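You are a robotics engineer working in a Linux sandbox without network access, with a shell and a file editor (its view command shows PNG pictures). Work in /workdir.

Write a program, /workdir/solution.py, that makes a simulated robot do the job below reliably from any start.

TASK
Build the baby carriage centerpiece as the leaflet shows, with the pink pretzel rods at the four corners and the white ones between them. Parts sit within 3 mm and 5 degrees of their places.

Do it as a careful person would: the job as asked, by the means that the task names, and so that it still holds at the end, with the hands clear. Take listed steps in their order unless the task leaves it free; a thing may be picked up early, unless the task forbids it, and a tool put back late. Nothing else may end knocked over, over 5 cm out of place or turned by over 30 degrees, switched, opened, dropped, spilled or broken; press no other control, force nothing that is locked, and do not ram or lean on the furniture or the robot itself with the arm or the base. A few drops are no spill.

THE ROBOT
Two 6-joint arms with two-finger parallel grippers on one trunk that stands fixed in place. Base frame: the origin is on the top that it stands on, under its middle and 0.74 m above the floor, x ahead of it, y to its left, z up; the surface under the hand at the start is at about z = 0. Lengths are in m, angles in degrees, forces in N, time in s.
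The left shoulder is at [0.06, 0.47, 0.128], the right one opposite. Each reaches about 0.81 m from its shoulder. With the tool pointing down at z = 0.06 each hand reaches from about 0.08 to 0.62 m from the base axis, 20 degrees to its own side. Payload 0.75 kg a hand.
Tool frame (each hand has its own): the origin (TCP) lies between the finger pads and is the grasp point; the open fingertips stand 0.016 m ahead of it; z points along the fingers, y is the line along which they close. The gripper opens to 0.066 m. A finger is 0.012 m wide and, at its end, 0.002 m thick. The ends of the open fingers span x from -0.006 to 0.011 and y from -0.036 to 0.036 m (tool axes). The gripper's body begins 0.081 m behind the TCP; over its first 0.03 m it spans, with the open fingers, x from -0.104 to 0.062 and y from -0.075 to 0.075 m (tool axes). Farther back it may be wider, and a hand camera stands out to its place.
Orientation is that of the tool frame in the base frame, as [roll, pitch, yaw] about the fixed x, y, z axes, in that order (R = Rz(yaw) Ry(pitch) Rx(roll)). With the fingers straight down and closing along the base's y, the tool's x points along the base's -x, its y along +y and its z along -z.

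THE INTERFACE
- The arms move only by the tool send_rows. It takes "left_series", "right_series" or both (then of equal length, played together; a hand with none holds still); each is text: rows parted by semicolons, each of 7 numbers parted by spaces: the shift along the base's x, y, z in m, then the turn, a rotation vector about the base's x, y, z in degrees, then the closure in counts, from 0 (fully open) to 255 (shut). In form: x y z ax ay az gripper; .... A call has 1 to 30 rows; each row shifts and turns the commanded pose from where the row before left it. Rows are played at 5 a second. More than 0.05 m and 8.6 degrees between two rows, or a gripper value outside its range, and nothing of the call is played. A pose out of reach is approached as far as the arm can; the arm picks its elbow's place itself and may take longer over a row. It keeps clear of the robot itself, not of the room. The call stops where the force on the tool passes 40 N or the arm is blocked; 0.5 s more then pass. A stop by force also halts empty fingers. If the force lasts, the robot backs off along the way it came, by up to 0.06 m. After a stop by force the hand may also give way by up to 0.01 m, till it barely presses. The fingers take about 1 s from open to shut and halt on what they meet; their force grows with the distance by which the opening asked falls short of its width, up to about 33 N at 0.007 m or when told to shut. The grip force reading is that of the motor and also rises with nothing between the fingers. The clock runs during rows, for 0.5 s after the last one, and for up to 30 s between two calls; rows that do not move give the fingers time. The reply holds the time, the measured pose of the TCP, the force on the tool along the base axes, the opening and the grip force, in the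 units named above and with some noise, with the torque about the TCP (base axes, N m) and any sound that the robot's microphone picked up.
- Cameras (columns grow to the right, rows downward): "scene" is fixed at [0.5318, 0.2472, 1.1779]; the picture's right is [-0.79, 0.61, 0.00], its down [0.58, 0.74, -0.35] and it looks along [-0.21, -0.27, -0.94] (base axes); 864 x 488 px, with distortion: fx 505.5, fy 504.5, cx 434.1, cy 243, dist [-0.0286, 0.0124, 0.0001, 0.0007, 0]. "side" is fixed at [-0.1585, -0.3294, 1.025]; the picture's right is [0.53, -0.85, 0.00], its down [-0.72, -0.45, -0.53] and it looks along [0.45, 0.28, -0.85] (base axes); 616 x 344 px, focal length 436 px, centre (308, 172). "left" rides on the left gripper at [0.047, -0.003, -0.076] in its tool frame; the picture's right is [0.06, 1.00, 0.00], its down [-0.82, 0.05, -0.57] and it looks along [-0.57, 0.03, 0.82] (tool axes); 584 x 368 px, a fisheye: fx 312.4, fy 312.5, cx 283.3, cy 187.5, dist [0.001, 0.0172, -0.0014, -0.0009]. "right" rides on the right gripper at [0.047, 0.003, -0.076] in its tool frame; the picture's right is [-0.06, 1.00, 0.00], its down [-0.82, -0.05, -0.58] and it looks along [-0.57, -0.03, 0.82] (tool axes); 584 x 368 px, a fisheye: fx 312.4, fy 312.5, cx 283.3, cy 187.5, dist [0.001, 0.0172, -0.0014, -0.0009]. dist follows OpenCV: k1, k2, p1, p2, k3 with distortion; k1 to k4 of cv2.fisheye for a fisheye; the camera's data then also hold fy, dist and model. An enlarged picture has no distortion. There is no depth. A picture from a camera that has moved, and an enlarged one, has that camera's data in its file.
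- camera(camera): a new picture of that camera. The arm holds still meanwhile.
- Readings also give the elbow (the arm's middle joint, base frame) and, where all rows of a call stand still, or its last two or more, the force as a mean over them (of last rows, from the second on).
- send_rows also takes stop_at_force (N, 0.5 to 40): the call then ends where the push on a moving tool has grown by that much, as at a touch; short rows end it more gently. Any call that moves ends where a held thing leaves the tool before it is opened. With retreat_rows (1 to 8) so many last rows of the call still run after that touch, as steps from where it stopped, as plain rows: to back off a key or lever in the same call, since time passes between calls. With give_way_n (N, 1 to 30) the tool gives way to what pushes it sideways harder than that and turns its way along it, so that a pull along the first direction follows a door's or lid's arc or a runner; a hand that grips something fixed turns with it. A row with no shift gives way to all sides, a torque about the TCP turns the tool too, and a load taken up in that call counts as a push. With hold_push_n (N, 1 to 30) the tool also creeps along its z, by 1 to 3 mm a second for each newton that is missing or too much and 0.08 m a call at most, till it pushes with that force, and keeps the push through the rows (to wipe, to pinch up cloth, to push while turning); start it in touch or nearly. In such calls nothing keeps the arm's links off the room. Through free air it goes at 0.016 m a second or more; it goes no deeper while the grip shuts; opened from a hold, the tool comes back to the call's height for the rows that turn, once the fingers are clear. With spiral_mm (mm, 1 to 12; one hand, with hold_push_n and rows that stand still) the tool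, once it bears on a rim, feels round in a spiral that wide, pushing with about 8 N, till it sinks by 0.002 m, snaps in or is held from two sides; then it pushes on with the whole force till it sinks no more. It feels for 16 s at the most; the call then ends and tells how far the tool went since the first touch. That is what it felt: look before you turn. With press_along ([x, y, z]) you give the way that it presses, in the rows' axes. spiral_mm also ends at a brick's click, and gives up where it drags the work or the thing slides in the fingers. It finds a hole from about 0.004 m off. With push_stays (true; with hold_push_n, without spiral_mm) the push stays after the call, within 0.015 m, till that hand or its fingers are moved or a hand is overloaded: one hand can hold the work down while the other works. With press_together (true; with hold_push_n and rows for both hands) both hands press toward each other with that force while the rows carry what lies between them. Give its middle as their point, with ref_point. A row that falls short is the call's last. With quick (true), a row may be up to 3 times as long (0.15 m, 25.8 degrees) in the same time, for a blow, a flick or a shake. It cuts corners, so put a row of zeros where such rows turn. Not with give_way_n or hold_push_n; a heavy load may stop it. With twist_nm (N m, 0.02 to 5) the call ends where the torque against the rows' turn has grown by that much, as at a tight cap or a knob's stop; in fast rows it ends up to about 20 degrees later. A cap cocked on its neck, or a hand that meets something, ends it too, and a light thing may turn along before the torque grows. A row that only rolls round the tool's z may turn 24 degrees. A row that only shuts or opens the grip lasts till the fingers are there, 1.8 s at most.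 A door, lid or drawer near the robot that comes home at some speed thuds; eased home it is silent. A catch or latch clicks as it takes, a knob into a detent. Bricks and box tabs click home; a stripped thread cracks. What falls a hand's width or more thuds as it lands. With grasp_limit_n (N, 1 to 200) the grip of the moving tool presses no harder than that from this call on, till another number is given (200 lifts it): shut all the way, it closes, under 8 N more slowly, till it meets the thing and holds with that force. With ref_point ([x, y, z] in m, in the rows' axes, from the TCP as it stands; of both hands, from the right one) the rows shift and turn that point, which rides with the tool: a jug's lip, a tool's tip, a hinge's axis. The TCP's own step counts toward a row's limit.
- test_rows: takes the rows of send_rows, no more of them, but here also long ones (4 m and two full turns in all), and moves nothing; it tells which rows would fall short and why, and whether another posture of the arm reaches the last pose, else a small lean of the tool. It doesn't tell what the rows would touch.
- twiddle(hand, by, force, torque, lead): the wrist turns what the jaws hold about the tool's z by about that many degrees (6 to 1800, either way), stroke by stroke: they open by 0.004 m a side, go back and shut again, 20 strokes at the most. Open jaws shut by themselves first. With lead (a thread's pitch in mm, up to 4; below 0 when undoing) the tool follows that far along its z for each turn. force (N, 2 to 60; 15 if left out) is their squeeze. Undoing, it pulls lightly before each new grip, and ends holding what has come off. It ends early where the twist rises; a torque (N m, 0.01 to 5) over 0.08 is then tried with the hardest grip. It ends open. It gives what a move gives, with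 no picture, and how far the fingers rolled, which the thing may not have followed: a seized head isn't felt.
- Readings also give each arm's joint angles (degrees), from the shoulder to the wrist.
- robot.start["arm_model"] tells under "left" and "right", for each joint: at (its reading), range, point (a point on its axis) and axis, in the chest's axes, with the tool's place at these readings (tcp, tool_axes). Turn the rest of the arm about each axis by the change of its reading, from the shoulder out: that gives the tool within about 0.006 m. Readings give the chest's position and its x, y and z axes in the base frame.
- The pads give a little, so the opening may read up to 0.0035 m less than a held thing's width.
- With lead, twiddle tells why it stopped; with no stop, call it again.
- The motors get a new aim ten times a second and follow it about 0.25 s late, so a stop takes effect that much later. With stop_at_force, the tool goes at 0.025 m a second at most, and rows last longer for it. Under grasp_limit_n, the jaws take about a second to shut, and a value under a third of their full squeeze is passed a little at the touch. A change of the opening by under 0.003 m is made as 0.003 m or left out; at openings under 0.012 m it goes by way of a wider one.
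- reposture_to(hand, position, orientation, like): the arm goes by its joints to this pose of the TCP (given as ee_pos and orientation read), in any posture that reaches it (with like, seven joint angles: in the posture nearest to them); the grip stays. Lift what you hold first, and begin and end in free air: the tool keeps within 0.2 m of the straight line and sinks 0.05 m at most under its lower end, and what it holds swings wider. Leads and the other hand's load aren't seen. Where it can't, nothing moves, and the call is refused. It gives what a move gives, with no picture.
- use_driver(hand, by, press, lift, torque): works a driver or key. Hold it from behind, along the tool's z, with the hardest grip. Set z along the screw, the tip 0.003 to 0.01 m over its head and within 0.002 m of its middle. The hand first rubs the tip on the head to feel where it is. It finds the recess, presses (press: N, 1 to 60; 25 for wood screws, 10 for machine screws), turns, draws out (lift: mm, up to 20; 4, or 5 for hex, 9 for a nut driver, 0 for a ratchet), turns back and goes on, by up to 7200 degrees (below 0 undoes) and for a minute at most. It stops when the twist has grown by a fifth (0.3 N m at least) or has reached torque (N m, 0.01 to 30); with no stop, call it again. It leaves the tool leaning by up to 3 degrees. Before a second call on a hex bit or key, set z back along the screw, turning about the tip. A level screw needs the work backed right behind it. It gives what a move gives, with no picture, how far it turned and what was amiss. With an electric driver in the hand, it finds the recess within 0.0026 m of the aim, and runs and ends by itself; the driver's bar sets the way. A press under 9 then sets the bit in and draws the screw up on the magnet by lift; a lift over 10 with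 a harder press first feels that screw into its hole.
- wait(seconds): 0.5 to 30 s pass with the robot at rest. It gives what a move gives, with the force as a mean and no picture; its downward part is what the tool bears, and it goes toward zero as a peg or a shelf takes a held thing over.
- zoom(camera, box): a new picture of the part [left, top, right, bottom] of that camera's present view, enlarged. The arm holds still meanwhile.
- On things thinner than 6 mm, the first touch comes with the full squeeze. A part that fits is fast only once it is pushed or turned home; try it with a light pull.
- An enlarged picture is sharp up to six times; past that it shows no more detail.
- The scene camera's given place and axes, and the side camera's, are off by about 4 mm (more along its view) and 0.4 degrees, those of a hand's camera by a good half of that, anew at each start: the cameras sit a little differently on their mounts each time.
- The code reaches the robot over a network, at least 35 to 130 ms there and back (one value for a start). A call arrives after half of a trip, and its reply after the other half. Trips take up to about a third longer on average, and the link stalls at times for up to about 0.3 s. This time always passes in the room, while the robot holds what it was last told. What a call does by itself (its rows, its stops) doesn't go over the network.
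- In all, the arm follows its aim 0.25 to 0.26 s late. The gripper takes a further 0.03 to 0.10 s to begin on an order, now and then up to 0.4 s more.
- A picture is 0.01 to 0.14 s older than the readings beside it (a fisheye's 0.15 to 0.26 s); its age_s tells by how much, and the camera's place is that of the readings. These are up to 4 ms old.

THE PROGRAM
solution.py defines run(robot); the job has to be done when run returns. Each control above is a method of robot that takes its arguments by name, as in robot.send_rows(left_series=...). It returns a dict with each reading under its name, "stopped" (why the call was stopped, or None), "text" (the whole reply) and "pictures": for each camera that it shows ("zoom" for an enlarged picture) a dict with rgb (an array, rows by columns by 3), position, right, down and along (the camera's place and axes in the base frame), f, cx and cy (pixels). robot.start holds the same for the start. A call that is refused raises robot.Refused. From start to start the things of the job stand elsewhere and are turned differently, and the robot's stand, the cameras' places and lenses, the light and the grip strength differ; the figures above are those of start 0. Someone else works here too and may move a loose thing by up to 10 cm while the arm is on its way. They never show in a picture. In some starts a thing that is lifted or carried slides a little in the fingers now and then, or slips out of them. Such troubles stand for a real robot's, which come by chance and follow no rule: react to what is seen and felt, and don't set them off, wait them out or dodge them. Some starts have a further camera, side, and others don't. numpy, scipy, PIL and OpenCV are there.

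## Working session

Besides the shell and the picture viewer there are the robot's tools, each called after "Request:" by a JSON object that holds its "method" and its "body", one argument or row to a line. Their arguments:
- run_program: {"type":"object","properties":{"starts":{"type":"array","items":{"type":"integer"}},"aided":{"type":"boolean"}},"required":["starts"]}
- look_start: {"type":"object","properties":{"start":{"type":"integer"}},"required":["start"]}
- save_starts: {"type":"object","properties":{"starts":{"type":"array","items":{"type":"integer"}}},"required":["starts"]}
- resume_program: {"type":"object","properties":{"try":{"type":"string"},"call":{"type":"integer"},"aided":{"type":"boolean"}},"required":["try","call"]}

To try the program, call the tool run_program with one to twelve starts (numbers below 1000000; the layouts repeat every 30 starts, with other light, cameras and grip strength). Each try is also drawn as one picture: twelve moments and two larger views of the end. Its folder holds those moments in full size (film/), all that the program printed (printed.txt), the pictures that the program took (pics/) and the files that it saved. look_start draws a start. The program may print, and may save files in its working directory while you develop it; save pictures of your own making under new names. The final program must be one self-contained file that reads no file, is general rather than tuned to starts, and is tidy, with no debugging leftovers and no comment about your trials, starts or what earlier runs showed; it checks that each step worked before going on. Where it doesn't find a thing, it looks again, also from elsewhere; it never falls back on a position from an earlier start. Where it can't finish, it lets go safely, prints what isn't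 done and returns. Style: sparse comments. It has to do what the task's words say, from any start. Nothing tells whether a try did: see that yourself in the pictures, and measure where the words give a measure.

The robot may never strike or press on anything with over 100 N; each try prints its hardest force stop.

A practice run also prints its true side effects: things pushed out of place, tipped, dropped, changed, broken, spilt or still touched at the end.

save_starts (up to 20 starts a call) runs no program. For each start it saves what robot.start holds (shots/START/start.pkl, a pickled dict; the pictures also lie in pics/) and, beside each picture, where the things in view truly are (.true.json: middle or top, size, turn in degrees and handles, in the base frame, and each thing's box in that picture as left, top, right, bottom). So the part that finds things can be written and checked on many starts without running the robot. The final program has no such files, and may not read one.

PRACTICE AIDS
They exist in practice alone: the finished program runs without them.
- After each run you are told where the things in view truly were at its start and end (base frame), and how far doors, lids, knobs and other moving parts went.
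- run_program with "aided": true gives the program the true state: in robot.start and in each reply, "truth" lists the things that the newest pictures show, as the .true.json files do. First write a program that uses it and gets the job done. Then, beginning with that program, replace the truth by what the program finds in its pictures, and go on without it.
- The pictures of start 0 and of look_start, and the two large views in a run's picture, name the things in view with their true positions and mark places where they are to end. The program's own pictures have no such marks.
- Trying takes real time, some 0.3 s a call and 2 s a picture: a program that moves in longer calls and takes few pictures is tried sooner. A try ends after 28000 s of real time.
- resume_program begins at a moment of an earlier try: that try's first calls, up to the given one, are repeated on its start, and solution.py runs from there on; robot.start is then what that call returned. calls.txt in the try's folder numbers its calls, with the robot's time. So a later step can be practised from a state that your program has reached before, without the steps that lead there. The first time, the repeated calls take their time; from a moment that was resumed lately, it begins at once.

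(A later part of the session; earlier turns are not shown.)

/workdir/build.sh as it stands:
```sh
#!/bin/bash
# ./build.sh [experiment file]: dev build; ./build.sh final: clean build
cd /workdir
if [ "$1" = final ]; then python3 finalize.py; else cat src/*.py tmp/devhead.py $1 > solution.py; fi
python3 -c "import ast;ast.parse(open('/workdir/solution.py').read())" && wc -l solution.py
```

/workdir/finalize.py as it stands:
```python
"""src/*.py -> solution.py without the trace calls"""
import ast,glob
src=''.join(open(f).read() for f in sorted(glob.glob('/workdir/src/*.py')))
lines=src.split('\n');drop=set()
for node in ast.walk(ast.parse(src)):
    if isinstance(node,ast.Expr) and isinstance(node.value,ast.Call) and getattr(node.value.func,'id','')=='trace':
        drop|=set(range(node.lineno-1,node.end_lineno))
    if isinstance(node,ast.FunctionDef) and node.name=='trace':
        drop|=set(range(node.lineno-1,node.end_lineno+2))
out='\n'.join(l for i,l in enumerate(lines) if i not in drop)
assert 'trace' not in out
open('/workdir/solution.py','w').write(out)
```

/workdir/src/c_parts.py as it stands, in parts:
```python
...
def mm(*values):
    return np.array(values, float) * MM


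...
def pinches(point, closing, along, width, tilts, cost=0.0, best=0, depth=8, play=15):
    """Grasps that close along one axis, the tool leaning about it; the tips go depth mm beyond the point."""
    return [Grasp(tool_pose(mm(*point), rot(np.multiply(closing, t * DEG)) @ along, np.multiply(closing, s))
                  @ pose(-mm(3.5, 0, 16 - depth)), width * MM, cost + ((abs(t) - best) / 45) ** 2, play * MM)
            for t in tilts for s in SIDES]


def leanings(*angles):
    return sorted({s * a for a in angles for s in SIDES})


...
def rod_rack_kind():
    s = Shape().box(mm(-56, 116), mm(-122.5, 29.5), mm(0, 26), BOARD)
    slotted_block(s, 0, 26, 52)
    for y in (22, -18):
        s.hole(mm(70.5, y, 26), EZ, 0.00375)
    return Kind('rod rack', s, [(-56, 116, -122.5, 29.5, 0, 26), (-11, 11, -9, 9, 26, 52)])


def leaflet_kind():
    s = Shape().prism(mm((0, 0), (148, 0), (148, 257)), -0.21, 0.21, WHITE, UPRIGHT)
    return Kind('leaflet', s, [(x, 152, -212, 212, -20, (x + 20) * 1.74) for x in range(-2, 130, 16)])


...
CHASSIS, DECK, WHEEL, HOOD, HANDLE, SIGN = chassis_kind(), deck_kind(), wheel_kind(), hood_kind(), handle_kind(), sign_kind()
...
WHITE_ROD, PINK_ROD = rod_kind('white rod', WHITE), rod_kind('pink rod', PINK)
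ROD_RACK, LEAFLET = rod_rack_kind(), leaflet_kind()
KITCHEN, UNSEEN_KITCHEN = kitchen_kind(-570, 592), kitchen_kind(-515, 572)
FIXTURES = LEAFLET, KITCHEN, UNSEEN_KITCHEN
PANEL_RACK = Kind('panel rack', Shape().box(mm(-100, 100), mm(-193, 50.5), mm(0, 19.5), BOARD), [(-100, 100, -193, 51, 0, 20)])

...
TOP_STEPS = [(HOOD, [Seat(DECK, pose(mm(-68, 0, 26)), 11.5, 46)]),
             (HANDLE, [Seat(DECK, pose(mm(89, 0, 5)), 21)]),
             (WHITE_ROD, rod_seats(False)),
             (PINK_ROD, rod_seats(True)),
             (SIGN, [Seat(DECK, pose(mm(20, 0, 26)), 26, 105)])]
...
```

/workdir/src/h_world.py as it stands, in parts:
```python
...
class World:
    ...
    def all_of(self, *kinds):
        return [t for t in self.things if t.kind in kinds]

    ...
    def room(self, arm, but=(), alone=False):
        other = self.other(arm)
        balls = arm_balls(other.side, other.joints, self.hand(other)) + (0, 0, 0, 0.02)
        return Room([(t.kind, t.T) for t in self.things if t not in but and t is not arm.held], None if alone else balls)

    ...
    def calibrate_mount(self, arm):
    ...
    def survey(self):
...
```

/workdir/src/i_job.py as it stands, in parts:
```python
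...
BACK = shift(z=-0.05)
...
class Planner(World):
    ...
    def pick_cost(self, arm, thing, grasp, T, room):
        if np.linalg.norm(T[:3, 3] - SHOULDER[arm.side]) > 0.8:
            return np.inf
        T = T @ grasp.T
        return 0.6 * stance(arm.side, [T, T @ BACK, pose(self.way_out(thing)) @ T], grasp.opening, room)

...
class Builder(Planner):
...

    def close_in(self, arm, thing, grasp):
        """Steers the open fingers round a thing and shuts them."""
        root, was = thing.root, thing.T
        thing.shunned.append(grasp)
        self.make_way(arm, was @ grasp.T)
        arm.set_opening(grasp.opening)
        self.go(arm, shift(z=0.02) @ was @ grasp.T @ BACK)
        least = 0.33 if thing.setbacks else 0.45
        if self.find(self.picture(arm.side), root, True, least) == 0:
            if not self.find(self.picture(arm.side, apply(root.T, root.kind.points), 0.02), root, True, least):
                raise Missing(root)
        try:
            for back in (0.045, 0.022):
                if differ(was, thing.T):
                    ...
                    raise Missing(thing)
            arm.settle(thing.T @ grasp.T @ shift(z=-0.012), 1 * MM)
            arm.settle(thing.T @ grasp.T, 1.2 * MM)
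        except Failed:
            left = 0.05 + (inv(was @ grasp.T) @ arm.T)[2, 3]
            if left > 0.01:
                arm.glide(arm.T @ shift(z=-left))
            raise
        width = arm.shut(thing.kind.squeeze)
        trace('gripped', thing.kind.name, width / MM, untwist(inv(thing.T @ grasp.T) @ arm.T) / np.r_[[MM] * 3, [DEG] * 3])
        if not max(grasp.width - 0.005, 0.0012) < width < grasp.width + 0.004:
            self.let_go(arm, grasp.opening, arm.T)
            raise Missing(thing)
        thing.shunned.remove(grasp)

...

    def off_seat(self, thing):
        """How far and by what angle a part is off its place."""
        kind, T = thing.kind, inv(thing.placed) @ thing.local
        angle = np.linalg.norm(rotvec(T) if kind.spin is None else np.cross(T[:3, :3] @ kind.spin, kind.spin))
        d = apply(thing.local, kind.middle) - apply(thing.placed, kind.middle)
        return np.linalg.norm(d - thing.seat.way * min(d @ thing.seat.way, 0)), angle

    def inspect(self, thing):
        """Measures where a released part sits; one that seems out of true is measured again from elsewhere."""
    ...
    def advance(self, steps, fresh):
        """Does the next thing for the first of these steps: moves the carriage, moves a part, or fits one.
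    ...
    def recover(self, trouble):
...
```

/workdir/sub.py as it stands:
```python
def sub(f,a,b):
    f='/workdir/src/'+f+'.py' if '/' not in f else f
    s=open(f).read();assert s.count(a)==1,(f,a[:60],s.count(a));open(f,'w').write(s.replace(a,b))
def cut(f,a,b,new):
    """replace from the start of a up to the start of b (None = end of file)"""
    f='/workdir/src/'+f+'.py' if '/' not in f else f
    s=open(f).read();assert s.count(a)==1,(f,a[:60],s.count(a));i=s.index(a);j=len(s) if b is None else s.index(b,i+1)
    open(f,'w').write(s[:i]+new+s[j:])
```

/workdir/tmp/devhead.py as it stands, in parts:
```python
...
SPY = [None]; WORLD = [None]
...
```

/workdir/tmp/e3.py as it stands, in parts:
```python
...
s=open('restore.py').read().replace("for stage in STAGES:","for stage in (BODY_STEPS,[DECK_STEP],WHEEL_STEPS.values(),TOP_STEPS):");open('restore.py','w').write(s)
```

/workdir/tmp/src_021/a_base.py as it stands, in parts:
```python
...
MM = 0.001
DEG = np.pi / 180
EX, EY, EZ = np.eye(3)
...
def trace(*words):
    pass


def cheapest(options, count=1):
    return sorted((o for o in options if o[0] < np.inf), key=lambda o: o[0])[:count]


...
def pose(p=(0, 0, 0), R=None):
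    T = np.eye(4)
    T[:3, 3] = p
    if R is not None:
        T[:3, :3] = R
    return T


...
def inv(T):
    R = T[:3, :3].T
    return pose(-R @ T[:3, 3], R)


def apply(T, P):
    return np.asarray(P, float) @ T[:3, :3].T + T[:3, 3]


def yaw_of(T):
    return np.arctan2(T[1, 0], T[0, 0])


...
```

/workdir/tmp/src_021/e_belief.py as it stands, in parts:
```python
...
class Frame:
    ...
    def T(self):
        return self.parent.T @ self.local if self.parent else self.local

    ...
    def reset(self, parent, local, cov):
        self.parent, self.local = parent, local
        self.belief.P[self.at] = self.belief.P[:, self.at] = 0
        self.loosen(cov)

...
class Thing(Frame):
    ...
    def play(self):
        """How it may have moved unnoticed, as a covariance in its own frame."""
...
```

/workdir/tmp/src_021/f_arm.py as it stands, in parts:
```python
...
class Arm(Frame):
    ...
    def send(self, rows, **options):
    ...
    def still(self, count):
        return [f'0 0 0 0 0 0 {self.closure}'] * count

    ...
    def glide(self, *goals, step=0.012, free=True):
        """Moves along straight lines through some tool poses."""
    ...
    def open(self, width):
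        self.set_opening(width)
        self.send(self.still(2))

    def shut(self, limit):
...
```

Request:
{"method": "run_program", "body": {
  "starts": [0,1,3,4,8,9]
}}

```text
start 0: the program ran to its end; ended at 747 s after 684 calls; force stops 0; side effects: none; picture: runs/022_start0/film.png
truly, at the start (base frame, m): carriage chassis middle [0.307, -0.012, 0.056], turned -140.0 degrees; long side panel middle [0.338, 0.28, 0.035], turned -65.0 degrees; short end panel middle [0.27, 0.303, 0.035], turned -65.0 degrees; long side panel middle [0.385, 0.302, 0.035], turned -65.0 degrees; short end panel middle [0.312, 0.213, 0.035], turned -65.0 degrees; carriage wheel middle [0.186, 0.259, 0.035], turned -65.0 degrees; carriage wheel middle [0.223, 0.177, 0.035], turned -65.0 degrees; carriage wheel middle [0.226, 0.278, 0.035], turned -65.0 degrees; carriage wheel middle [0.264, 0.196, 0.035], turned -65.0 degrees; carriage deck middle [0.533, -0.305, 0.026], turned 126.0 degrees; carriage hood middle [0.319, -0.228, 0.03], turned -76.0 degrees; carriage handle middle [0.12, -0.174, 0.005], turned -150.0 degrees; heart sign middle [0.373, -0.353, 0.113], turned -98.0 degrees; pink pretzel rod middle [0.28, -0.309, 0.073], turned -98.0 degrees; white pretzel rod middle [0.324, -0.316, 0.073], turned -98.0 degrees; pink pretzel rod middle [0.318, -0.355, 0.073], turned -98.0 degrees
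truly, at the end (base frame, m): carriage chassis middle [0.307, -0.012, 0.056], turned -140.0 degrees; long side panel middle [0.338, 0.28, 0.035], turned -65.0 degrees; short end panel middle [0.27, 0.303, 0.035], turned -65.0 degrees; long side panel middle [0.385, 0.302, 0.035], turned -65.0 degrees; short end panel middle [0.312, 0.213, 0.035], turned -65.0 degrees; carriage wheel middle [0.186, 0.259, 0.035], turned -65.0 degrees; carriage wheel middle [0.223, 0.177, 0.035], turned -65.0 degrees; carriage wheel middle [0.226, 0.278, 0.035], turned -65.0 degrees; carriage wheel middle [0.264, 0.196, 0.035], turned -65.0 degrees; carriage deck middle [0.542, -0.296, 0.026], turned 123.0 degrees; carriage hood middle [0.319, -0.228, 0.03], turned -76.0 degrees; carriage handle middle [0.12, -0.174, 0.005], turned -150.0 degrees; heart sign middle [0.534, -0.281, 0.111], turned 123.0 degrees; pink pretzel rod middle [0.28, -0.309, 0.073], turned -98.0 degrees; white pretzel rod middle [0.324, -0.316, 0.073], turned -98.0 degrees; pink pretzel rod middle [0.318, -0.355, 0.073], turned -98.0 degrees
real 1098s cpu 70s calls 684

start 1: the program ran to its end; ended at 460 s after 457 calls; force stops 0; side effects: none; picture: runs/022_start1/film.png
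truly, at the start (base frame, m): carriage chassis middle [0.33, -0.035, 0.056], turned -113.0 degrees; long side panel middle [0.353, 0.279, 0.035], turned -115.0 degrees; short end panel middle [0.327, 0.347, 0.035], turned -115.0 degrees; long side panel middle [0.4, 0.257, 0.035], turned -115.0 degrees; short end panel middle [0.284, 0.256, 0.035], turned -115.0 degrees; carriage wheel middle [0.239, 0.382, 0.035], turned -115.0 degrees; carriage wheel middle [0.2, 0.301, 0.035], turned -115.0 degrees; carriage wheel middle [0.279, 0.363, 0.035], turned -115.0 degrees; carriage wheel middle [0.241, 0.282, 0.035], turned -115.0 degrees; carriage deck middle [0.507, -0.308, 0.026], turned -7.0 degrees; carriage hood middle [0.299, -0.218, 0.03], turned -74.0 degrees; carriage handle middle [0.42, -0.427, 0.005], turned 7.0 degrees; heart sign middle [0.33, -0.333, 0.113], turned -91.0 degrees; pink pretzel rod middle [0.232, -0.302, 0.073], turned -91.0 degrees; white pretzel rod middle [0.276, -0.302, 0.073], turned -91.0 degrees; pink pretzel rod middle [0.275, -0.342, 0.073], turned -91.0 degrees
truly, at the end (base frame, m): carriage chassis middle [0.33, -0.035, 0.056], turned -113.0 degrees; long side panel middle [0.353, 0.279, 0.035], turned -115.0 degrees; short end panel middle [0.327, 0.347, 0.035], turned -115.0 degrees; long side panel middle [0.4, 0.257, 0.035], turned -115.0 degrees; short end panel middle [0.284, 0.256, 0.035], turned -115.0 degrees; carriage wheel middle [0.239, 0.382, 0.035], turned -115.0 degrees; carriage wheel middle [0.2, 0.301, 0.035], turned -115.0 degrees; carriage wheel middle [0.279, 0.363, 0.035], turned -115.0 degrees; carriage wheel middle [0.241, 0.282, 0.035], turned -115.0 degrees; carriage deck middle [0.506, -0.308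, 0.026], turned -7.0 degrees; carriage hood middle [0.299, -0.218, 0.03], turned -74.0 degrees; carriage handle middle [0.42, -0.427, 0.005], turned 7.0 degrees; heart sign middle [0.524, -0.311, 0.111], turned -7.0 degrees; pink pretzel rod middle [0.232, -0.302, 0.073], turned -91.0 degrees; white pretzel rod middle [0.276, -0.302, 0.073], turned -91.0 degrees; pink pretzel rod middle [0.275, -0.342, 0.073], turned -91.0 degrees
real 673s cpu 48s calls 457

start 3: the program ran to its end; ended at 412 s after 394 calls; force stops 0; side effects: none; picture: runs/022_start3/film.png
truly, at the start (base frame, m): carriage chassis middle [0.316, -0.039, 0.056], turned 140.0 degrees; long side panel middle [0.296, 0.247, 0.035], turned -77.0 degrees; short end panel middle [0.234, 0.284, 0.035], turned -77.0 degrees; long side panel middle [0.347, 0.258, 0.035], turned -77.0 degrees; short end panel middle [0.257, 0.186, 0.035], turned -77.0 degrees; carriage wheel middle [0.143, 0.257, 0.035], turned -77.0 degrees; carriage wheel middle [0.163, 0.17, 0.035], turned -77.0 degrees; carriage wheel middle [0.186, 0.268, 0.035], turned -77.0 degrees; carriage wheel middle [0.207, 0.18, 0.035], turned -77.0 degrees; carriage deck middle [0.497, -0.265, 0.026], turned -163.0 degrees; carriage hood middle [0.319, -0.233, 0.03], turned -94.0 degrees; carriage handle middle [0.412, -0.447, 0.005], turned 35.0 degrees; heart sign middle [0.302, -0.341, 0.113], turned -90.0 degrees; pink pretzel rod middle [0.203, -0.311, 0.073], turned -90.0 degrees; white pretzel rod middle [0.247, -0.311, 0.073], turned -90.0 degrees; pink pretzel rod middle [0.247, -0.351, 0.073], turned -90.0 degrees
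truly, at the end (base frame, m): carriage chassis middle [0.316, -0.039, 0.056], turned 140.0 degrees; long side panel middle [0.296, 0.247, 0.035], turned -77.0 degrees; short end panel middle [0.234, 0.284, 0.035], turned -77.0 degrees; long side panel middle [0.347, 0.258, 0.035], turned -77.0 degrees; short end panel middle [0.257, 0.186, 0.035], turned -77.0 degrees; carriage wheel middle [0.143, 0.257, 0.035], turned -77.0 degrees; carriage wheel middle [0.163, 0.17, 0.035], turned -77.0 degrees; carriage wheel middle [0.186, 0.268, 0.035], turned -77.0 degrees; carriage wheel middle [0.207, 0.18, 0.035], turned -77.0 degrees; carriage deck middle [0.495, -0.266, 0.026], turned -163.0 degrees; carriage hood middle [0.319, -0.233, 0.03], turned -94.0 degrees; carriage handle middle [0.412, -0.447, 0.005], turned 35.0 degrees; heart sign middle [0.476, -0.272, 0.111], turned 17.0 degrees; pink pretzel rod middle [0.203, -0.311, 0.073], turned -90.0 degrees; white pretzel rod middle [0.247, -0.311, 0.073], turned -90.0 degrees; pink pretzel rod middle [0.247, -0.351, 0.073], turned -90.0 degrees
real 598s cpu 44s calls 394

start 4: the program ran to its end; ended at 464 s after 446 calls; force stops 0; side effects: none; picture: runs/022_start4/film.png
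truly, at the start (base frame, m): carriage chassis middle [0.378, 0.032, 0.056], turned -91.0 degrees; long side panel middle [0.362, 0.317, 0.035], turned -79.0 degrees; short end panel middle [0.302, 0.356, 0.035], turned -79.0 degrees; long side panel middle [0.413, 0.326, 0.035], turned -79.0 degrees; short end panel middle [0.32, 0.258, 0.035], turned -79.0 degrees; carriage wheel middle [0.209, 0.334, 0.035], turned -79.0 degrees; carriage wheel middle [0.226, 0.245, 0.035], turned -79.0 degrees; carriage wheel middle [0.254, 0.342, 0.035], turned -79.0 degrees; carriage wheel middle [0.27, 0.254, 0.035], turned -79.0 degrees; carriage deck middle [0.564, -0.227, 0.026], turned -115.0 degrees; carriage hood middle [0.371, -0.138, 0.03], turned -81.0 degrees; carriage handle middle [0.176, -0.159, 0.005], turned -171.0 degrees; heart sign middle [0.295, -0.284, 0.113], turned -56.0 degrees; pink pretzel rod middle [0.197, -0.314, 0.073], turned -56.0 degrees; white pretzel rod middle [0.233, -0.289, 0.073], turned -56.0 degrees; pink pretzel rod middle [0.256, -0.322, 0.073], turned -56.0 degrees
truly, at the end (base frame, m): carriage chassis middle [0.378, 0.032, 0.056], turned -91.0 degrees; long side panel middle [0.362, 0.317, 0.035], turned -79.0 degrees; short end panel middle [0.302, 0.356, 0.035], turned -79.0 degrees; long side panel middle [0.413, 0.326, 0.035], turned -79.0 degrees; short end panel middle [0.32, 0.258, 0.035], turned -79.0 degrees; carriage wheel middle [0.209, 0.334, 0.035], turned -79.0 degrees; carriage wheel middle [0.226, 0.245, 0.035], turned -79.0 degrees; carriage wheel middle [0.254, 0.342, 0.035], turned -79.0 degrees; carriage wheel middle [0.27, 0.254, 0.035], turned -79.0 degrees; carriage deck middle [0.565, -0.228,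 0.026], turned -114.0 degrees; carriage hood middle [0.371, -0.138, 0.03], turned -81.0 degrees; carriage handle middle [0.176, -0.159, 0.005], turned -171.0 degrees; heart sign middle [0.558, -0.245, 0.111], turned 66.0 degrees; pink pretzel rod middle [0.197, -0.314, 0.073], turned -56.0 degrees; white pretzel rod middle [0.233, -0.289, 0.073], turned -56.0 degrees; pink pretzel rod middle [0.256, -0.322, 0.073], turned -56.0 degrees
real 686s cpu 50s calls 446

start 8: the program ran to its end; ended at 466 s after 424 calls; force stops 0; side effects: none; picture: runs/022_start8/film.png
truly, at the start (base frame, m): carriage chassis middle [0.239, -0.004, 0.056], turned 27.0 degrees; long side panel middle [0.373, 0.306, 0.035], turned -84.0 degrees; short end panel middle [0.316, 0.35, 0.035], turned -84.0 degrees; long side panel middle [0.425, 0.311, 0.035], turned -84.0 degrees; short end panel middle [0.327, 0.25, 0.035], turned -84.0 degrees; carriage wheel middle [0.222, 0.335, 0.035], turned -84.0 degrees; carriage wheel middle [0.232, 0.245, 0.035], turned -84.0 degrees; carriage wheel middle [0.267, 0.34, 0.035], turned -84.0 degrees; carriage wheel middle [0.276, 0.25, 0.035], turned -84.0 degrees; carriage deck middle [0.456, -0.233, 0.026], turned -89.0 degrees; carriage hood middle [0.262, -0.195, 0.03], turned -100.0 degrees; carriage handle middle [0.386, -0.494, 0.005], turned -34.0 degrees; heart sign middle [0.327, -0.372, 0.113], turned -86.0 degrees; pink pretzel rod middle [0.226, -0.349, 0.073], turned -86.0 degrees; white pretzel rod middle [0.27, -0.346, 0.073], turned -86.0 degrees; pink pretzel rod middle [0.273, -0.386, 0.073], turned -86.0 degrees
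truly, at the end (base frame, m): carriage chassis middle [0.239, -0.004, 0.056], turned 27.0 degrees; long side panel middle [0.373, 0.306, 0.035], turned -84.0 degrees; short end panel middle [0.316, 0.35, 0.035], turned -84.0 degrees; long side panel middle [0.425, 0.311, 0.035], turned -84.0 degrees; short end panel middle [0.327, 0.25, 0.035], turned -84.0 degrees; carriage wheel middle [0.222, 0.335, 0.035], turned -84.0 degrees; carriage wheel middle [0.232, 0.245, 0.035], turned -84.0 degrees; carriage wheel middle [0.267, 0.34, 0.035], turned -84.0 degrees; carriage wheel middle [0.276, 0.25, 0.035], turned -84.0 degrees; carriage deck middle [0.457, -0.232, 0.026], turned -89.0 degrees; carriage hood middle [0.262, -0.195, 0.03], turned -100.0 degrees; carriage handle middle [0.386, -0.494, 0.005], turned -34.0 degrees; heart sign middle [0.457, -0.256, 0.111], turned 91.0 degrees; pink pretzel rod middle [0.226, -0.349, 0.073], turned -86.0 degrees; white pretzel rod middle [0.27, -0.346, 0.073], turned -86.0 degrees; pink pretzel rod middle [0.273, -0.386, 0.073], turned -86.0 degrees
real 659s cpu 47s calls 424

start 9: the program ran to its end; ended at 432 s after 403 calls; force stops 0; side effects: none; picture: runs/022_start9/film.png
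truly, at the start (base frame, m): carriage chassis middle [0.259, 0.0, 0.056], turned 61.0 degrees; long side panel middle [0.359, 0.309, 0.035], turned -79.0 degrees; short end panel middle [0.299, 0.348, 0.035], turned -79.0 degrees; long side panel middle [0.41, 0.319, 0.035], turned -79.0 degrees; short end panel middle [0.317, 0.25, 0.035], turned -79.0 degrees; carriage wheel middle [0.206, 0.326, 0.035], turned -79.0 degrees; carriage wheel middle [0.223, 0.237, 0.035], turned -79.0 degrees; carriage wheel middle [0.251, 0.334, 0.035], turned -79.0 degrees; carriage wheel middle [0.267, 0.246, 0.035], turned -79.0 degrees; carriage deck middle [0.477, -0.283, 0.026], turned -105.0 degrees; carriage hood middle [0.292, -0.189, 0.03], turned -118.0 degrees; carriage handle middle [0.585, -0.484, 0.005], turned 141.0 degrees; heart sign middle [0.349, -0.369, 0.113], turned -98.0 degrees; pink pretzel rod middle [0.255, -0.325, 0.073], turned -98.0 degrees; white pretzel rod middle [0.299, -0.332, 0.073], turned -98.0 degrees; pink pretzel rod middle [0.293, -0.371, 0.073], turned -98.0 degrees
truly, at the end (base frame, m): carriage chassis middle [0.259, 0.0, 0.056], turned 61.0 degrees; long side panel middle [0.359, 0.309, 0.035], turned -79.0 degrees; short end panel middle [0.299, 0.348, 0.035], turned -79.0 degrees; long side panel middle [0.41, 0.319, 0.035], turned -79.0 degrees; short end panel middle [0.317, 0.25, 0.035], turned -79.0 degrees; carriage wheel middle [0.206, 0.326, 0.035], turned -79.0 degrees; carriage wheel middle [0.223, 0.237, 0.035], turned -79.0 degrees; carriage wheel middle [0.251, 0.334, 0.035], turned -79.0 degrees; carriage wheel middle [0.267, 0.246, 0.035], turned -79.0 degrees; carriage deck middle [0.477, -0.283, 0.026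], turned -105.0 degrees; carriage hood middle [0.292, -0.189, 0.03], turned -118.0 degrees; carriage handle middle [0.585, -0.484, 0.005], turned 141.0 degrees; heart sign middle [0.474, -0.306, 0.111], turned 75.0 degrees; pink pretzel rod middle [0.255, -0.325, 0.073], turned -98.0 degrees; white pretzel rod middle [0.299, -0.332, 0.073], turned -98.0 degrees; pink pretzel rod middle [0.293, -0.371, 0.073], turned -98.0 degrees
real 626s cpu 48s calls 403
```

```bash
cd /workdir && cat > tmp/t61.py <<'EOF'
import glob,re,sys
for d in sorted(glob.glob(f'runs/{sys.argv[1]}_*')):
    print(d)
    row=''
    for l in open(d+'/trace.txt'):
        if 'TROUBLE' in l: print('  ',l.strip())
        if ' gauge ' not in l: continue
        lab=l.split()[3];a=[[float(x) for x in s.split()] for s in re.findall(r'\[([^\]]*)\]',l)]
        if lab.startswith('pre'):
            if row: print(row)
            row=f'{l.split()[0]:>4} {lab} foot {a[0][0]:4.1f} {a[0][1]:4.1f} {a[0][2]:4.1f} ({a[0][3]:4.1f},{a[0][4]:4.1f}) bx{a[1][0]:4.1f} |'
        else:
            row+=f' {lab[:2]} ({a[0][3]:4.1f},{a[0][4]:4.1f})'
            if lab in('ajar','open'): row+=f' h[{a[2][0]:4.1f},{a[2][1]:4.1f},{a[2][2]:4.1f}]'
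    print(row)
EOF
./py tmp/t61.py 022; grep -h survey runs/022_*/trace.txt | awk '{print $4,$5,$6,$7}' | tr '\n' ';'
```

```text
runs/022_start0
 234 pre0 foot -0.2 -0.1  0.2 ( 0.3,-0.6) bx 0.9 | op ( 0.2,-0.6) h[ 0.0,-0.3, 0.1] ag (-0.4,-0.0) go (-0.4,-0.3)
 261 pre1 foot -0.6 -0.4 -0.2 (-0.0, 0.2) bx 0.2 | aj (-0.1, 1.6) h[-0.3,-0.5, 0.2] op (-0.1, 1.6) h[-0.4,-0.9, 0.2] ag (-0.1, 1.6) go (-0.1, 1.6)
 303 pre2 foot -1.3 -0.5  1.8 ( 0.1, 0.6) bx 0.3 | op ( 0.8, 2.6) h[ 0.2,-0.3, 0.2] ag ( 0.8, 2.6) go ( 0.8, 2.7)
 350 pre3 foot  0.1 -0.4  2.1 (-0.1,-0.3) bx 0.5 | aj (-0.8,-1.7) h[-0.4, 0.4, 0.7] op (-0.8,-1.6) h[-0.2, 0.5, 1.0] ag (-0.8,-1.7) go (-0.8,-1.7)
 388 pre0 foot -1.4 -0.8 -1.1 (-0.1,-0.1) bx 0.5 | op (-2.2,-0.8) h[ 0.8,-0.6, 0.5] ag (-2.2,-0.8) go (-2.2,-0.8)
 425 pre1 foot -1.1 -0.7 -0.1 ( 0.1,-0.5) bx 0.5 | aj ( 1.2, 0.4) h[ 0.6,-0.2, 0.0] op ( 2.2, 0.2) h[ 0.8,-0.3,-0.3] ag ( 2.2, 0.2) go ( 2.1, 0.2)
 469 pre2 foot  0.1 -0.6  1.0 ( 0.1,-0.7) bx 0.5 | op (-2.0,-1.0) h[-0.2,-0.0, 0.1] ag (-2.0,-0.9) go (-2.1,-1.1)
 505 pre3 foot -0.2 -0.5  1.9 ( 0.2,-0.1) bx 0.5 | aj (-0.2,-0.4) h[ 0.8,-0.2,-0.5] op (-0.1,-0.3) h[ 0.5, 0.0,-0.8] ag (-0.2,-0.3) go (-0.2,-0.5)
 537 pre0 foot -1.8 -0.8 -0.2 ( 0.3, 0.7) bx 0.5 | op ( 0.9, 0.1) h[ 0.5, 0.1,-0.3] ag ( 0.9, 0.1) go ( 0.9, 0.1)
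 566 pre1 foot -0.2 -0.2 -0.2 ( 0.2,-0.1) bx 0.5 | aj ( 0.2, 0.6) h[-0.6,-0.8, 0.9] op ( 0.0, 3.0) h[-0.3,-0.7, 1.0] ag ( 0.0, 3.0) go (-0.1, 2.5)
 603 pre2 foot -0.4 -0.3  0.7 ( 0.3, 0.0) bx 0.5 | op ( 0.3, 0.4) h[-0.3,-0.2, 0.2] ag ( 0.2, 0.6) go (-0.2,-0.9)
 637 pre3 foot -0.7 -0.2  1.9 (-0.5, 0.0) bx 0.5 | aj ( 0.4, 1.7) h[-0.2,-0.3, 1.5] op (-0.2,-0.9) h[ 0.0,-0.4, 1.4] ag (-0.2,-0.9) go (-0.3,-1.1)
 675 pre0 foot  0.0 -0.4 -0.3 ( 0.2, 0.1) bx 0.5 | op ( 1.1,-2.7) h[-0.4, 0.2, 0.7] ag ( 1.0,-2.9) go ( 1.0,-3.0)
runs/022_start1
  99 pre0 foot  0.5 -0.3 -0.7 (-0.1,-0.4) bx-0.7 | op (-0.2,-2.6) h[ 0.3, 0.8, 0.8] ag (-0.2,-2.7) go (-0.3,-2.9)
 125 pre1 foot -0.2  0.3 -0.4 ( 0.1,-0.2) bx-0.3 | aj (-0.4,-0.8) h[-0.5,-0.3,-0.1] op ( 0.1, 0.4) h[-0.6,-0.3,-0.0] ag ( 0.1,-0.5) go ( 0.1,-0.4)
 157 pre2 foot -0.1  0.4  1.8 (-0.3, 0.7) bx-0.3 | op ( 2.3,-0.1) h[-0.1, 0.1,-0.3] ag ( 2.3,-0.2) go ( 2.4,-0.1)
 186 pre3 foot  0.9 -0.4  1.3 ( 0.0,-0.2) bx-0.3 | aj ( 0.5,-1.5) h[-0.1,-0.1,-0.1] op ( 0.1,-2.8) h[-0.1,-0.1,-0.2] ag ( 0.1,-2.8) go ( 0.1,-2.9)
 213 pre0 foot  0.1  0.6 -0.5 ( 0.1,-0.3) bx-0.3 | op ( 2.2,-2.9) h[-0.5,-0.3,-0.0] ag ( 2.2,-2.9) go ( 2.2,-2.9)
 238 pre1 foot -0.3  0.1 -0.1 (-0.0, 0.1) bx-0.3 | aj ( 0.4,-2.4) h[ 0.0, 0.2,-0.1] op ( 0.4,-2.9) h[ 0.0, 0.3, 0.1] ag ( 0.3,-3.0) go ( 0.3,-2.9)
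 273 pre2 foot  0.8  0.3  1.5 (-0.0,-0.6) bx-0.3 | op (-0.6,-0.7) h[-0.3,-0.5,-0.2] ag ( 0.6, 0.2) go (-0.4,-0.0)
 302 pre3 foot  0.6  0.5  0.7 ( 0.1, 0.2) bx-0.3 | aj ( 0.4,-0.2) h[-0.6,-0.4,-0.5] op ( 0.3, 0.0) h[-0.7,-0.4,-0.8] ag ( 0.3,-0.0) go ( 0.3,-0.0)
 330 pre0 foot  0.8  0.1 -0.5 ( 0.0,-0.3) bx-0.3 | op (-0.5, 0.6) h[-0.1,-0.2,-0.3] ag (-0.5, 0.7) go (-0.6, 0.7)
 356 pre1 foot -0.2  0.1 -0.5 (-0.2, 0.3) bx-0.3 | aj (-0.6, 2.8) h[ 0.0,-0.0,-0.1] op (-0.6, 2.8) h[ 0.0,-0.1,-0.0] ag (-0.6, 2.8) go (-0.6, 2.9)
 389 pre2 foot  0.7  0.6  1.0 ( 0.1,-0.1) bx-0.3 | op (-2.0,-2.8) h[ 0.3,-0.2, 0.1] ag (-2.1,-2.8) go (-2.1,-2.9)
 418 pre3 foot  0.7  0.6  1.5 (-0.1,-0.1) bx-0.3 | aj ( 0.6, 0.1) h[-0.4,-0.4,-0.6] op ( 0.9, 0.0) h[-0.5,-0.5,-0.6] ag ( 0.9, 0.0) go ( 0.9, 0.0)
 448 pre0 foot -0.7  0.3 -0.4 (-0.0, 0.1) bx-0.3 | op ( 0.5,-1.1) h[ 0.1, 0.0, 0.0] ag ( 0.5,-1.1) go ( 0.4,-1.0)
runs/022_start3
  48 pre0 foot -0.7  0.4  0.3 ( 0.0, 0.2) bx-0.3 | op (-0.6, 2.9) h[ 0.2, 0.1, 0.1] ag (-0.6, 2.9) go (-0.6, 2.9)
  73 pre1 foot  0.5  0.4 -0.3 (-0.0, 0.0) bx-0.3 | aj (-0.8, 0.1) h[ 0.1,-0.1,-0.0] op ( 2.1,-0.0) h[ 0.1,-0.1,-0.0] ag ( 2.1,-0.0) go ( 2.1, 0.0)
 104 pre2 foot -0.7  0.3  1.7 (-0.1, 0.3) bx-0.3 | op (-0.0, 0.3) h[-0.0,-0.2, 0.0] ag ( 0.3, 0.3) go (-0.0,-0.2)
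 132 pre3 foot -0.0  0.7  1.4 ( 0.0, 0.1) bx-0.3 | aj ( 0.0, 0.0) h[ 0.0,-0.1,-0.1] op (-0.0, 0.4) h[ 0.1,-0.2,-0.1] ag (-0.0, 0.5) go (-0.0, 0.5)
 159 pre0 foot  0.1  0.2 -0.3 ( 0.2,-0.2) bx-0.3 | op ( 0.2,-0.2) h[ 0.4, 0.0, 0.1] ag (-0.5,-0.3) go ( 0.3,-0.2)
 184 pre1 foot  0.4 -0.3 -0.3 (-0.1,-0.1) bx-0.3 | aj (-0.1,-2.9) h[-0.0,-0.0,-0.1] op (-0.1,-2.9) h[-0.1,-0.0,-0.1] ag (-0.1,-3.0) go (-0.1,-2.9)
 216 pre2 foot  0.2 -0.2  0.6 ( 0.0,-0.1) bx-0.3 | op ( 0.1,-0.3) h[ 0.1, 0.1, 0.1] ag ( 0.3, 0.2) go (-0.2, 0.2)
 244 pre3 foot  0.5  0.0  2.1 (-0.1,-0.2) bx-0.3 | aj (-0.9,-2.8) h[ 0.0, 0.0,-0.0] op (-0.9,-2.9) h[ 0.0, 0.1,-0.0] ag (-0.9,-2.9) go (-0.9,-2.8)
 272 pre0 foot -0.1  0.3 -0.4 ( 0.1,-0.0) bx-0.3 | op ( 2.0,-2.9) h[-0.0,-0.1,-0.2] ag ( 2.0,-3.0) go ( 2.1,-2.9)
 296 pre1 foot -0.7  0.3 -0.2 ( 0.1,-0.1) bx-0.3 | aj ( 0.7, 0.2) h[ 0.0, 0.1,-0.1] op (-1.8, 2.9) h[ 0.2, 0.2,-0.2] ag (-1.8, 2.9) go (-1.9, 2.9)
 330 pre2 foot  0.4 -0.3  2.3 ( 0.1,-0.0) bx-0.3 | op ( 0.8, 1.1) h[-0.1, 0.0,-0.1] ag ( 0.8, 1.1) go ( 0.8, 1.1)
 358 pre3 foot  0.2  0.1  1.1 (-0.1, 0.2) bx-0.3 | aj (-0.3, 0.0) h[ 0.3, 0.0,-0.1] op ( 0.4,-2.9) h[ 0.4, 0.1,-0.2] ag ( 0.4,-3.0) go ( 0.5,-2.9)
 385 pre0 foot  0.3 -0.3 -0.4 ( 0.0,-0.2) bx-0.3 | op (-0.7, 0.1) h[ 0.0,-0.0,-0.1] ag (-0.2,-0.1) go (-0.3,-0.1)
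runs/022_start4
  66 pre0 foot -0.3  0.1 -0.2 (-0.0, 0.0) bx-0.8 | op ( 0.5, 2.8) h[ 0.1,-0.1, 0.2] ag ( 0.5, 2.8) go ( 0.5, 2.9)
  93 pre1 foot -0.1  0.4 -0.1 ( 0.3, 0.5) bx-0.5 | aj (-0.1,-0.5) h[-0.2,-0.0,-0.2] op (-0.1,-0.3) h[-0.2,-0.1,-0.3] ag (-0.0,-0.4) go (-0.0,-0.4)
 132 pre2 foot  0.5 -0.0  0.8 ( 0.1,-0.1) bx-0.5 | op (-2.1, 2.8) h[ 0.3,-0.1, 0.6] ag (-2.1, 2.9) go (-2.2, 2.9)
 166 pre3 foot  0.9  0.1  1.3 ( 0.1,-0.1) bx-0.5 | aj ( 0.5, 1.1) h[-0.1, 0.3, 0.5] op ( 0.6, 1.1) h[ 0.0, 0.2, 0.6] ag ( 0.6, 1.1) go ( 0.6, 1.1)
 193 pre0 foot  0.7 -0.3 -0.4 ( 0.0,-0.1) bx-0.5 | op ( 0.0,-2.8) h[ 0.0, 0.0, 0.0] ag ( 0.0,-2.8) go ( 0.1,-2.9)
 219 pre1 foot  0.1  0.2  0.0 (-0.1, 0.1) bx-0.5 | aj (-0.9,-0.4) h[ 0.1,-0.1, 0.1] op (-1.0, 0.6) h[ 0.4,-0.2, 0.4] ag (-0.9, 0.6) go (-0.9, 0.6)
 256 pre2 foot  0.4 -0.3  0.1 (-0.0, 0.0) bx-0.5 | op ( 0.1,-0.3) h[ 0.1,-0.1, 0.2] ag ( 0.1, 0.7) go ( 0.1, 0.7)
 285 pre3 foot  0.6 -0.3  1.1 (-0.0, 0.3) bx-0.5 | aj (-0.2, 0.5) h[ 0.3,-0.1, 0.0] op ( 0.1, 2.8) h[ 0.2,-0.1, 0.2] ag ( 0.0, 2.8) go ( 0.0, 2.8)
 314 pre0 foot  0.4 -0.2 -0.1 (-0.1,-0.0) bx-0.5 | op ( 2.2, 0.0) h[ 0.1, 0.2, 0.2] ag ( 2.2,-0.0) go ( 2.3,-0.0)
 340 pre1 foot  0.8  0.0 -0.4 ( 0.2,-0.2) bx-0.5 | aj (-0.4,-2.8) h[-0.6, 0.3,-0.8] op (-0.4,-2.8) h[-0.1, 1.1,-1.3] ag (-0.4,-2.9) go (-0.4,-2.9)
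 373 pre2 foot  0.0 -0.2  0.9 (-0.1, 0.3) bx-0.5 | op (-1.3, 2.8) h[-0.1, 0.3,-0.2] ag (-1.4, 2.9) go (-1.4, 2.9)
 409 pre3 foot  0.6 -0.2  0.3 ( 0.3, 0.2) bx-0.5 | aj (-0.3, 1.3) h[-0.1,-0.0,-0.3] op (-0.3, 1.3) h[-0.6, 0.8,-0.4] ag (-0.3, 1.3) go (-0.3, 1.3)
 437 pre0 foot  0.8 -0.1 -0.3 ( 0.0, 0.2) bx-0.5 | op ( 0.5,-0.8) h[ 0.1,-0.0,-0.0] ag (-0.1,-1.0) go ( 0.3, 1.0)
runs/022_start8
  62 pre0 foot  0.2  0.3 -0.7 (-0.1,-0.1) bx-0.3 | op (-0.2,-2.7) h[-0.2, 0.1,-0.1] ag (-0.2,-2.7) go (-0.1,-2.9)
  88 pre1 foot  0.2  0.6 -0.3 (-0.1, 0.1) bx-0.3 | aj (-0.5,-2.8) h[ 0.2, 0.1,-0.0] op (-0.5,-2.8) h[ 0.1, 0.0, 0.1] ag (-0.5,-2.8) go (-0.5,-2.9)
 119 pre2 foot  0.7 -0.3  0.9 (-0.2, 0.1) bx-0.3 | op (-0.2, 0.8) h[-0.1,-0.0,-0.0] ag (-0.1, 0.6) go (-0.1,-0.3)
 149 pre3 foot  0.7 -0.1  0.8 ( 0.1, 0.4) bx-0.3 | aj ( 0.1, 1.6) h[ 0.2, 0.1,-0.2] op ( 0.1, 1.5) h[ 0.3, 0.2,-0.8] ag ( 0.2, 1.5) go ( 0.2, 1.4)
 178 pre0 foot  0.5 -0.3 -0.6 (-0.1, 0.0) bx-0.3 | op ( 0.1,-2.8) h[-0.1, 0.1,-0.2] ag ( 0.1,-2.8) go ( 0.1,-2.9)
 203 pre1 foot -0.4 -0.2 -0.7 (-0.1, 0.2) bx-0.3 | aj ( 0.1,-2.8) h[ 0.2,-0.7,-0.2] op ( 0.1,-2.8) h[ 0.0, 0.1,-0.2] ag ( 0.1,-2.8) go ( 0.1,-2.9)
 236 pre2 foot  0.7 -0.3  2.4 ( 0.1, 0.1) bx-0.3 | op (-2.1, 0.1) h[ 0.4, 0.1, 0.3] ag (-2.1, 0.1) go (-2.0,-0.0)
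 265 pre3 foot -0.3  0.4  0.7 ( 0.1, 0.0) bx-0.3 | aj ( 0.7,-0.1) h[ 0.1, 0.1,-0.0] op ( 0.8, 0.1) h[ 0.2, 0.0,-0.1] ag ( 0.8, 0.1) go ( 0.8,-0.1)
 293 pre0 foot  0.2 -0.3 -0.5 ( 0.2,-0.1) bx-0.3 | op ( 0.1, 1.5) h[ 0.0,-0.5,-0.0] ag ( 0.1, 1.5) go ( 0.2, 1.3)
 320 pre1 foot  0.2 -0.4 -0.6 (-0.0,-0.0) bx-0.3 | aj ( 0.1, 0.2) h[ 0.0, 0.2, 0.0] op ( 0.4, 0.1) h[ 0.6, 1.3, 0.3] ag ( 0.3, 0.1) go ( 0.4,-0.0)
 356 pre2 foot -0.5 -0.3  1.5 (-0.4,-0.2) bx-0.3 | op ( 0.4, 0.3) h[ 0.0,-0.3,-0.0] ag ( 0.4,-1.0) go ( 0.5, 0.8)
 387 pre3 foot  0.8 -0.1  1.8 (-0.1,-0.1) bx-0.3 | aj ( 0.0,-2.1) h[ 0.1,-0.1,-0.0] op ( 0.1,-2.7) h[ 0.2,-0.0,-0.1] ag ( 0.1,-2.7) go ( 0.1,-2.9)
 415 pre0 foot  0.5  0.7 -0.5 ( 0.1,-0.0) bx-0.3 | op ( 0.0,-2.6) h[ 0.2, 0.1, 0.3] ag ( 0.1,-2.7) go ( 0.2,-3.0)
runs/022_start9
  46 pre0 foot -0.2  0.4 -0.1 ( 0.2, 0.1) bx-0.3 | op ( 2.0, 0.1) h[ 0.4,-0.0,-0.1] ag ( 2.0, 0.1) go ( 2.1, 0.0)
  70 pre1 foot  0.0  0.3 -0.1 ( 0.1,-0.1) bx-0.3 | aj (-0.1,-2.7) h[-0.1,-0.0,-0.2] op (-0.1,-2.7) h[-0.2,-0.1,-0.3] ag (-0.1,-2.7) go ( 0.0,-2.8)
 108 pre2 foot  0.7  0.5  1.6 ( 0.2,-0.1) bx-0.3 | op ( 0.8,-2.7) h[-0.1,-0.2, 0.2] ag ( 0.8,-2.7) go ( 0.8,-2.8)
 137 pre3 foot -0.3  0.5  1.7 (-0.2,-0.1) bx-0.3 | aj (-0.1,-2.7) h[-0.0,-0.2, 0.1] op (-0.1,-2.8) h[-0.0,-0.2, 0.4] ag (-0.1,-2.7) go (-0.1,-2.8)
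 165 pre0 foot  0.8  0.4 -0.2 (-0.3,-0.2) bx-0.3 | op ( 0.7,-2.6) h[-0.1, 0.1,-0.1] ag ( 0.7,-2.8) go ( 0.8,-2.9)
 189 pre1 foot  0.2  0.5  0.2 (-0.4,-0.3) bx-0.3 | aj (-0.1,-0.0) h[ 0.1,-0.1, 0.2] op (-0.1,-0.2) h[ 0.1,-0.2, 0.2] ag (-0.1,-0.3) go (-0.0,-0.3)
 221 pre2 foot -0.2  0.0  2.0 (-0.1,-0.2) bx-0.3 | op (-0.1,-1.1) h[-0.4, 0.6, 0.7] ag (-0.1,-1.1) go (-0.1,-1.2)
 250 pre3 foot -0.1 -0.0  0.7 (-0.0,-0.2) bx-0.2 | aj (-0.1,-2.7) h[-0.1,-0.1, 0.1] op (-0.1,-2.8) h[-0.1,-0.1, 0.2] ag (-0.1,-2.8) go (-0.1,-2.8)
 277 pre0 foot  0.3 -0.1 -0.3 (-0.2,-0.3) bx-0.3 | op ( 0.8,-2.6) h[-0.0,-0.1,-0.1] ag ( 0.9,-2.8) go ( 0.9,-2.8)
 302 pre1 foot  0.8  0.2 -0.3 ( 0.2,-0.1) bx-0.3 | aj ( 0.8, 0.2) h[ 0.0,-0.1,-0.1] op (-0.1,-2.7) h[-0.1,-0.1,-0.0] ag (-0.1,-2.8) go (-0.1,-2.8)
 337 pre2 foot -0.2  0.3  2.3 (-0.0,-0.2) bx-0.2 | op ( 2.1, 0.2) h[ 0.2,-0.3, 0.4] ag ( 2.1, 0.2) go ( 2.1, 0.2)
 366 pre3 foot  0.5  0.1  2.1 ( 0.2,-0.2) bx-0.3 | aj ( 0.4,-1.8) h[ 0.2, 0.1,-0.0] op ( 0.4,-2.7) h[ 0.1, 0.2, 0.1] ag ( 0.4,-2.8) go ( 0.4,-2.8)
 394 pre0 foot  0.4  0.5  0.0 (-0.2,-0.2) bx-0.3 | op ( 2.0,-2.6) h[-0.1,-0.2, 0.1] ag ( 2.0,-2.7) go ( 2.1,-2.8)
scene leaflet 0.88 ;scene chassis 0.84 ;scene panel rack 0.78;scene rod rack 0.65;scene deck 0.9 ;scene hood 0.91 ;scene handle 0.89 ;scene leaflet 0.88 ;scene chassis 0.86 ;scene panel rack 0.76;scene rod rack 0.64;scene deck 0.94 ;scene hood 0.9 ;scene handle 0.86 ;scene leaflet 0.99 ;scene chassis 0.79 ;scene panel rack 0.79;scene rod rack 0.59;scene deck 0.9 ;scene hood 0.9 ;scene handle 0.92 ;scene leaflet 0.99 ;scene chassis 0.84 ;scene panel rack 0.74;scene rod rack 0.63;scene deck 0.94 ;scene hood 0.9 ;scene handle 0.92 ;scene leaflet 0.71 ;scene chassis 0.8 ;scene panel rack 0.76;scene rod rack 0.61;scene deck 0.91 ;scene hood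 0.89 ;scene handle 0.88 ;scene leaflet 1.0 ;scene chassis 0.86 ;scene panel rack 0.77;scene rod rack 0.53;scene deck 0.93 ;scene hood 0.9 ;scene handle 0.87 ;side rod rack 0.67;
```

```bash
cd /workdir && cat > tmp/e3.py <<'EOF'
from sub import *
sub('i_job','''    def close_in(self, arm, thing, grasp):
        """Steers the open fingers round a thing and shuts them."""
''','''    def surround(self, arm, thing, grasp):
        """Steers the open fingers round a thing."""
''')
sub('i_job','''            raise
        width = arm.shut(thing.kind.squeeze)
''','''            raise

    def close_in(self, arm, thing, grasp):
        self.surround(arm, thing, grasp)
        width = arm.shut(thing.kind.squeeze)
''')
sub('c_parts','''ROD_RACK, LEAFLET = rod_rack_kind(), leaflet_kind()
''','''ROD_RACK, LEAFLET = rod_rack_kind(), leaflet_kind()
HEART = mm(0, 0, 155)
NUDGES = [pinches(HEART / MM, closing, -EZ, width, leanings(0, 15, 30, 45), best=15, depth=2) for closing, width in ((EX, 58), (EY, 7))]
''')
sub('i_job','''    def off_seat(self, thing):
''','''    def prop_up(self, sign):
        """Nudges a sign that leans in its slot upright, since a grip would tip it again on release; returns whether it could."""
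        def lean():
            return apply(inv(sign.placed) @ sign.local, HEART) - HEART

        axis = np.abs(lean()[:2]).argmax()
        if abs(lean()[2]) > 2 * MM or abs(lean()[axis]) < 2.5 * MM or abs(yaw_of(inv(sign.placed) @ sign.local)) > 3.5 * DEG:
            return False
        ways = [(g.cost + 1.5 * sign.shunned.count(g) + self.pick_cost(arm, sign, g, sign.T, self.room(arm, [sign], alone=True)), arm, g)
                for arm in self.arms.values() if not arm.held for g in NUDGES[axis]]
        for _, arm, grasp in cheapest(ways):
            self.surround(arm, sign, grasp)
            sign.shunned.remove(grasp)
            off, along = lean()[axis], sign.T[:3, axis]
            centred = pose(-along * off) @ sign.T @ grasp.T
            trace('nudge', axis, lean() / MM, arm.side, float(np.arccos(-grasp.T[2, 2]) / DEG))
            self.nudge(arm, grasp, centred, -np.sign(off) * along)
            sign.reset(sign.parent, sign.placed, sign.play())
            self.unchecked.insert(0, sign)
            return True
        return False

    def nudge(self, arm, grasp, centred, way):
        arm.glide(pose(way * ((arm.width - grasp.width) / 2 + 0.5 * MM)) @ centred, step=0.001)
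        arm.glide(centred, centred @ BACK, step=0.005)

    def off_seat(self, thing):
''')
EOF
./py tmp/e3.py
cat > tmp/x_sign.py <<'EOF'

class Tester(Builder):
    @property
    def chassis(self):
        return self.all_of(DECK)[0]

    def nudge(self, arm, grasp, centred, way):
        mode = self.mode
        if mode == 0:
            arm.glide(pose(way * ((arm.width - grasp.width) / 2 + 0.5 * MM)) @ centred, step=0.001)
        elif mode == 1:
            arm.glide(pose(way * ((arm.width - grasp.width) / 2 - 1.0 * MM)) @ centred, step=0.001)
        else:
            arm.open(grasp.width + 0.003)
            arm.glide(pose(way * 0.7 * MM) @ centred, step=0.001)
            arm.send(arm.still(8))
        trace('pushed', mode, float((arm.T[:3, 3] - centred[:3, 3]) @ way - (arm.width - grasp.width) / 2) / MM)
        if mode == 2:
            arm.open(grasp.opening)
        arm.glide(centred, centred @ BACK, step=0.005)


def main(robot):
    b = Tester(robot)
    for arm in b.arms.values():
        b.calibrate_mount(arm)
    b.survey()
    sign, seats = b.all_of(SIGN)[0], TOP_STEPS[-1][1]
    b.shoves, count, row = 99, int(SPY[0].start['right_ee_pos'][0] * 1e4), 0
    for trial in range(26):
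        b.mode = count % 3
        try:
            if sign.seat is None or sign.home or row > 3 or not b.prop_up(sign):
                sign.home, sign.setbacks, row = False, 1, 0
                count += 1
                if not b.advance([(SIGN, seats)], False):
                    print('no plan'); break
            else:
                row += 1
            sign.setbacks = 1
            b.inspect(sign)
        except Failed as e:
            trace('TROUBLE', str(e))
            if isinstance(e, (Missing, Dropped)): b.recover(e)
EOF
./build.sh tmp/x_sign.py; grep -n "def cheapest" -A4 src/*.py; grep -n "def yaw_of" -A3 src/*.py
```

```text
2604 solution.py
src/a_base.py:26:def cheapest(options, count=1):
src/a_base.py-27-    return sorted((o for o in options if o[0] < np.inf), key=lambda o: o[0])[:count]
src/a_base.py-28-
src/a_base.py-29-
src/a_base.py-30-# ---------------------------------------------------------------- poses
src/a_base.py:74:def yaw_of(T):
src/a_base.py-75-    return np.arctan2(T[1, 0], T[0, 0])
src/a_base.py-76-
src/a_base.py-77-
```

```bash
cd /workdir && cat > tmp/e4.py <<'EOF'
from sub import *
sub('c_parts','''NUDGES = [pinches(HEART / MM, closing, -EZ, width, leanings(0, 15, 30, 45), best=15, depth=2) for closing, width in ((EX, 58), (EY, 7))]
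''','''NUDGES = [pinches(HEART / MM, closing, -EZ, width, leanings(0, 15, 30, 45), best=15, depth=depth)
          for closing, width, depth in ((EX, 58, 2), (EY, 7, 9))]
''')
EOF
./py tmp/e4.py; ./build.sh tmp/x_sign.py
```

```text
2605 solution.py
```

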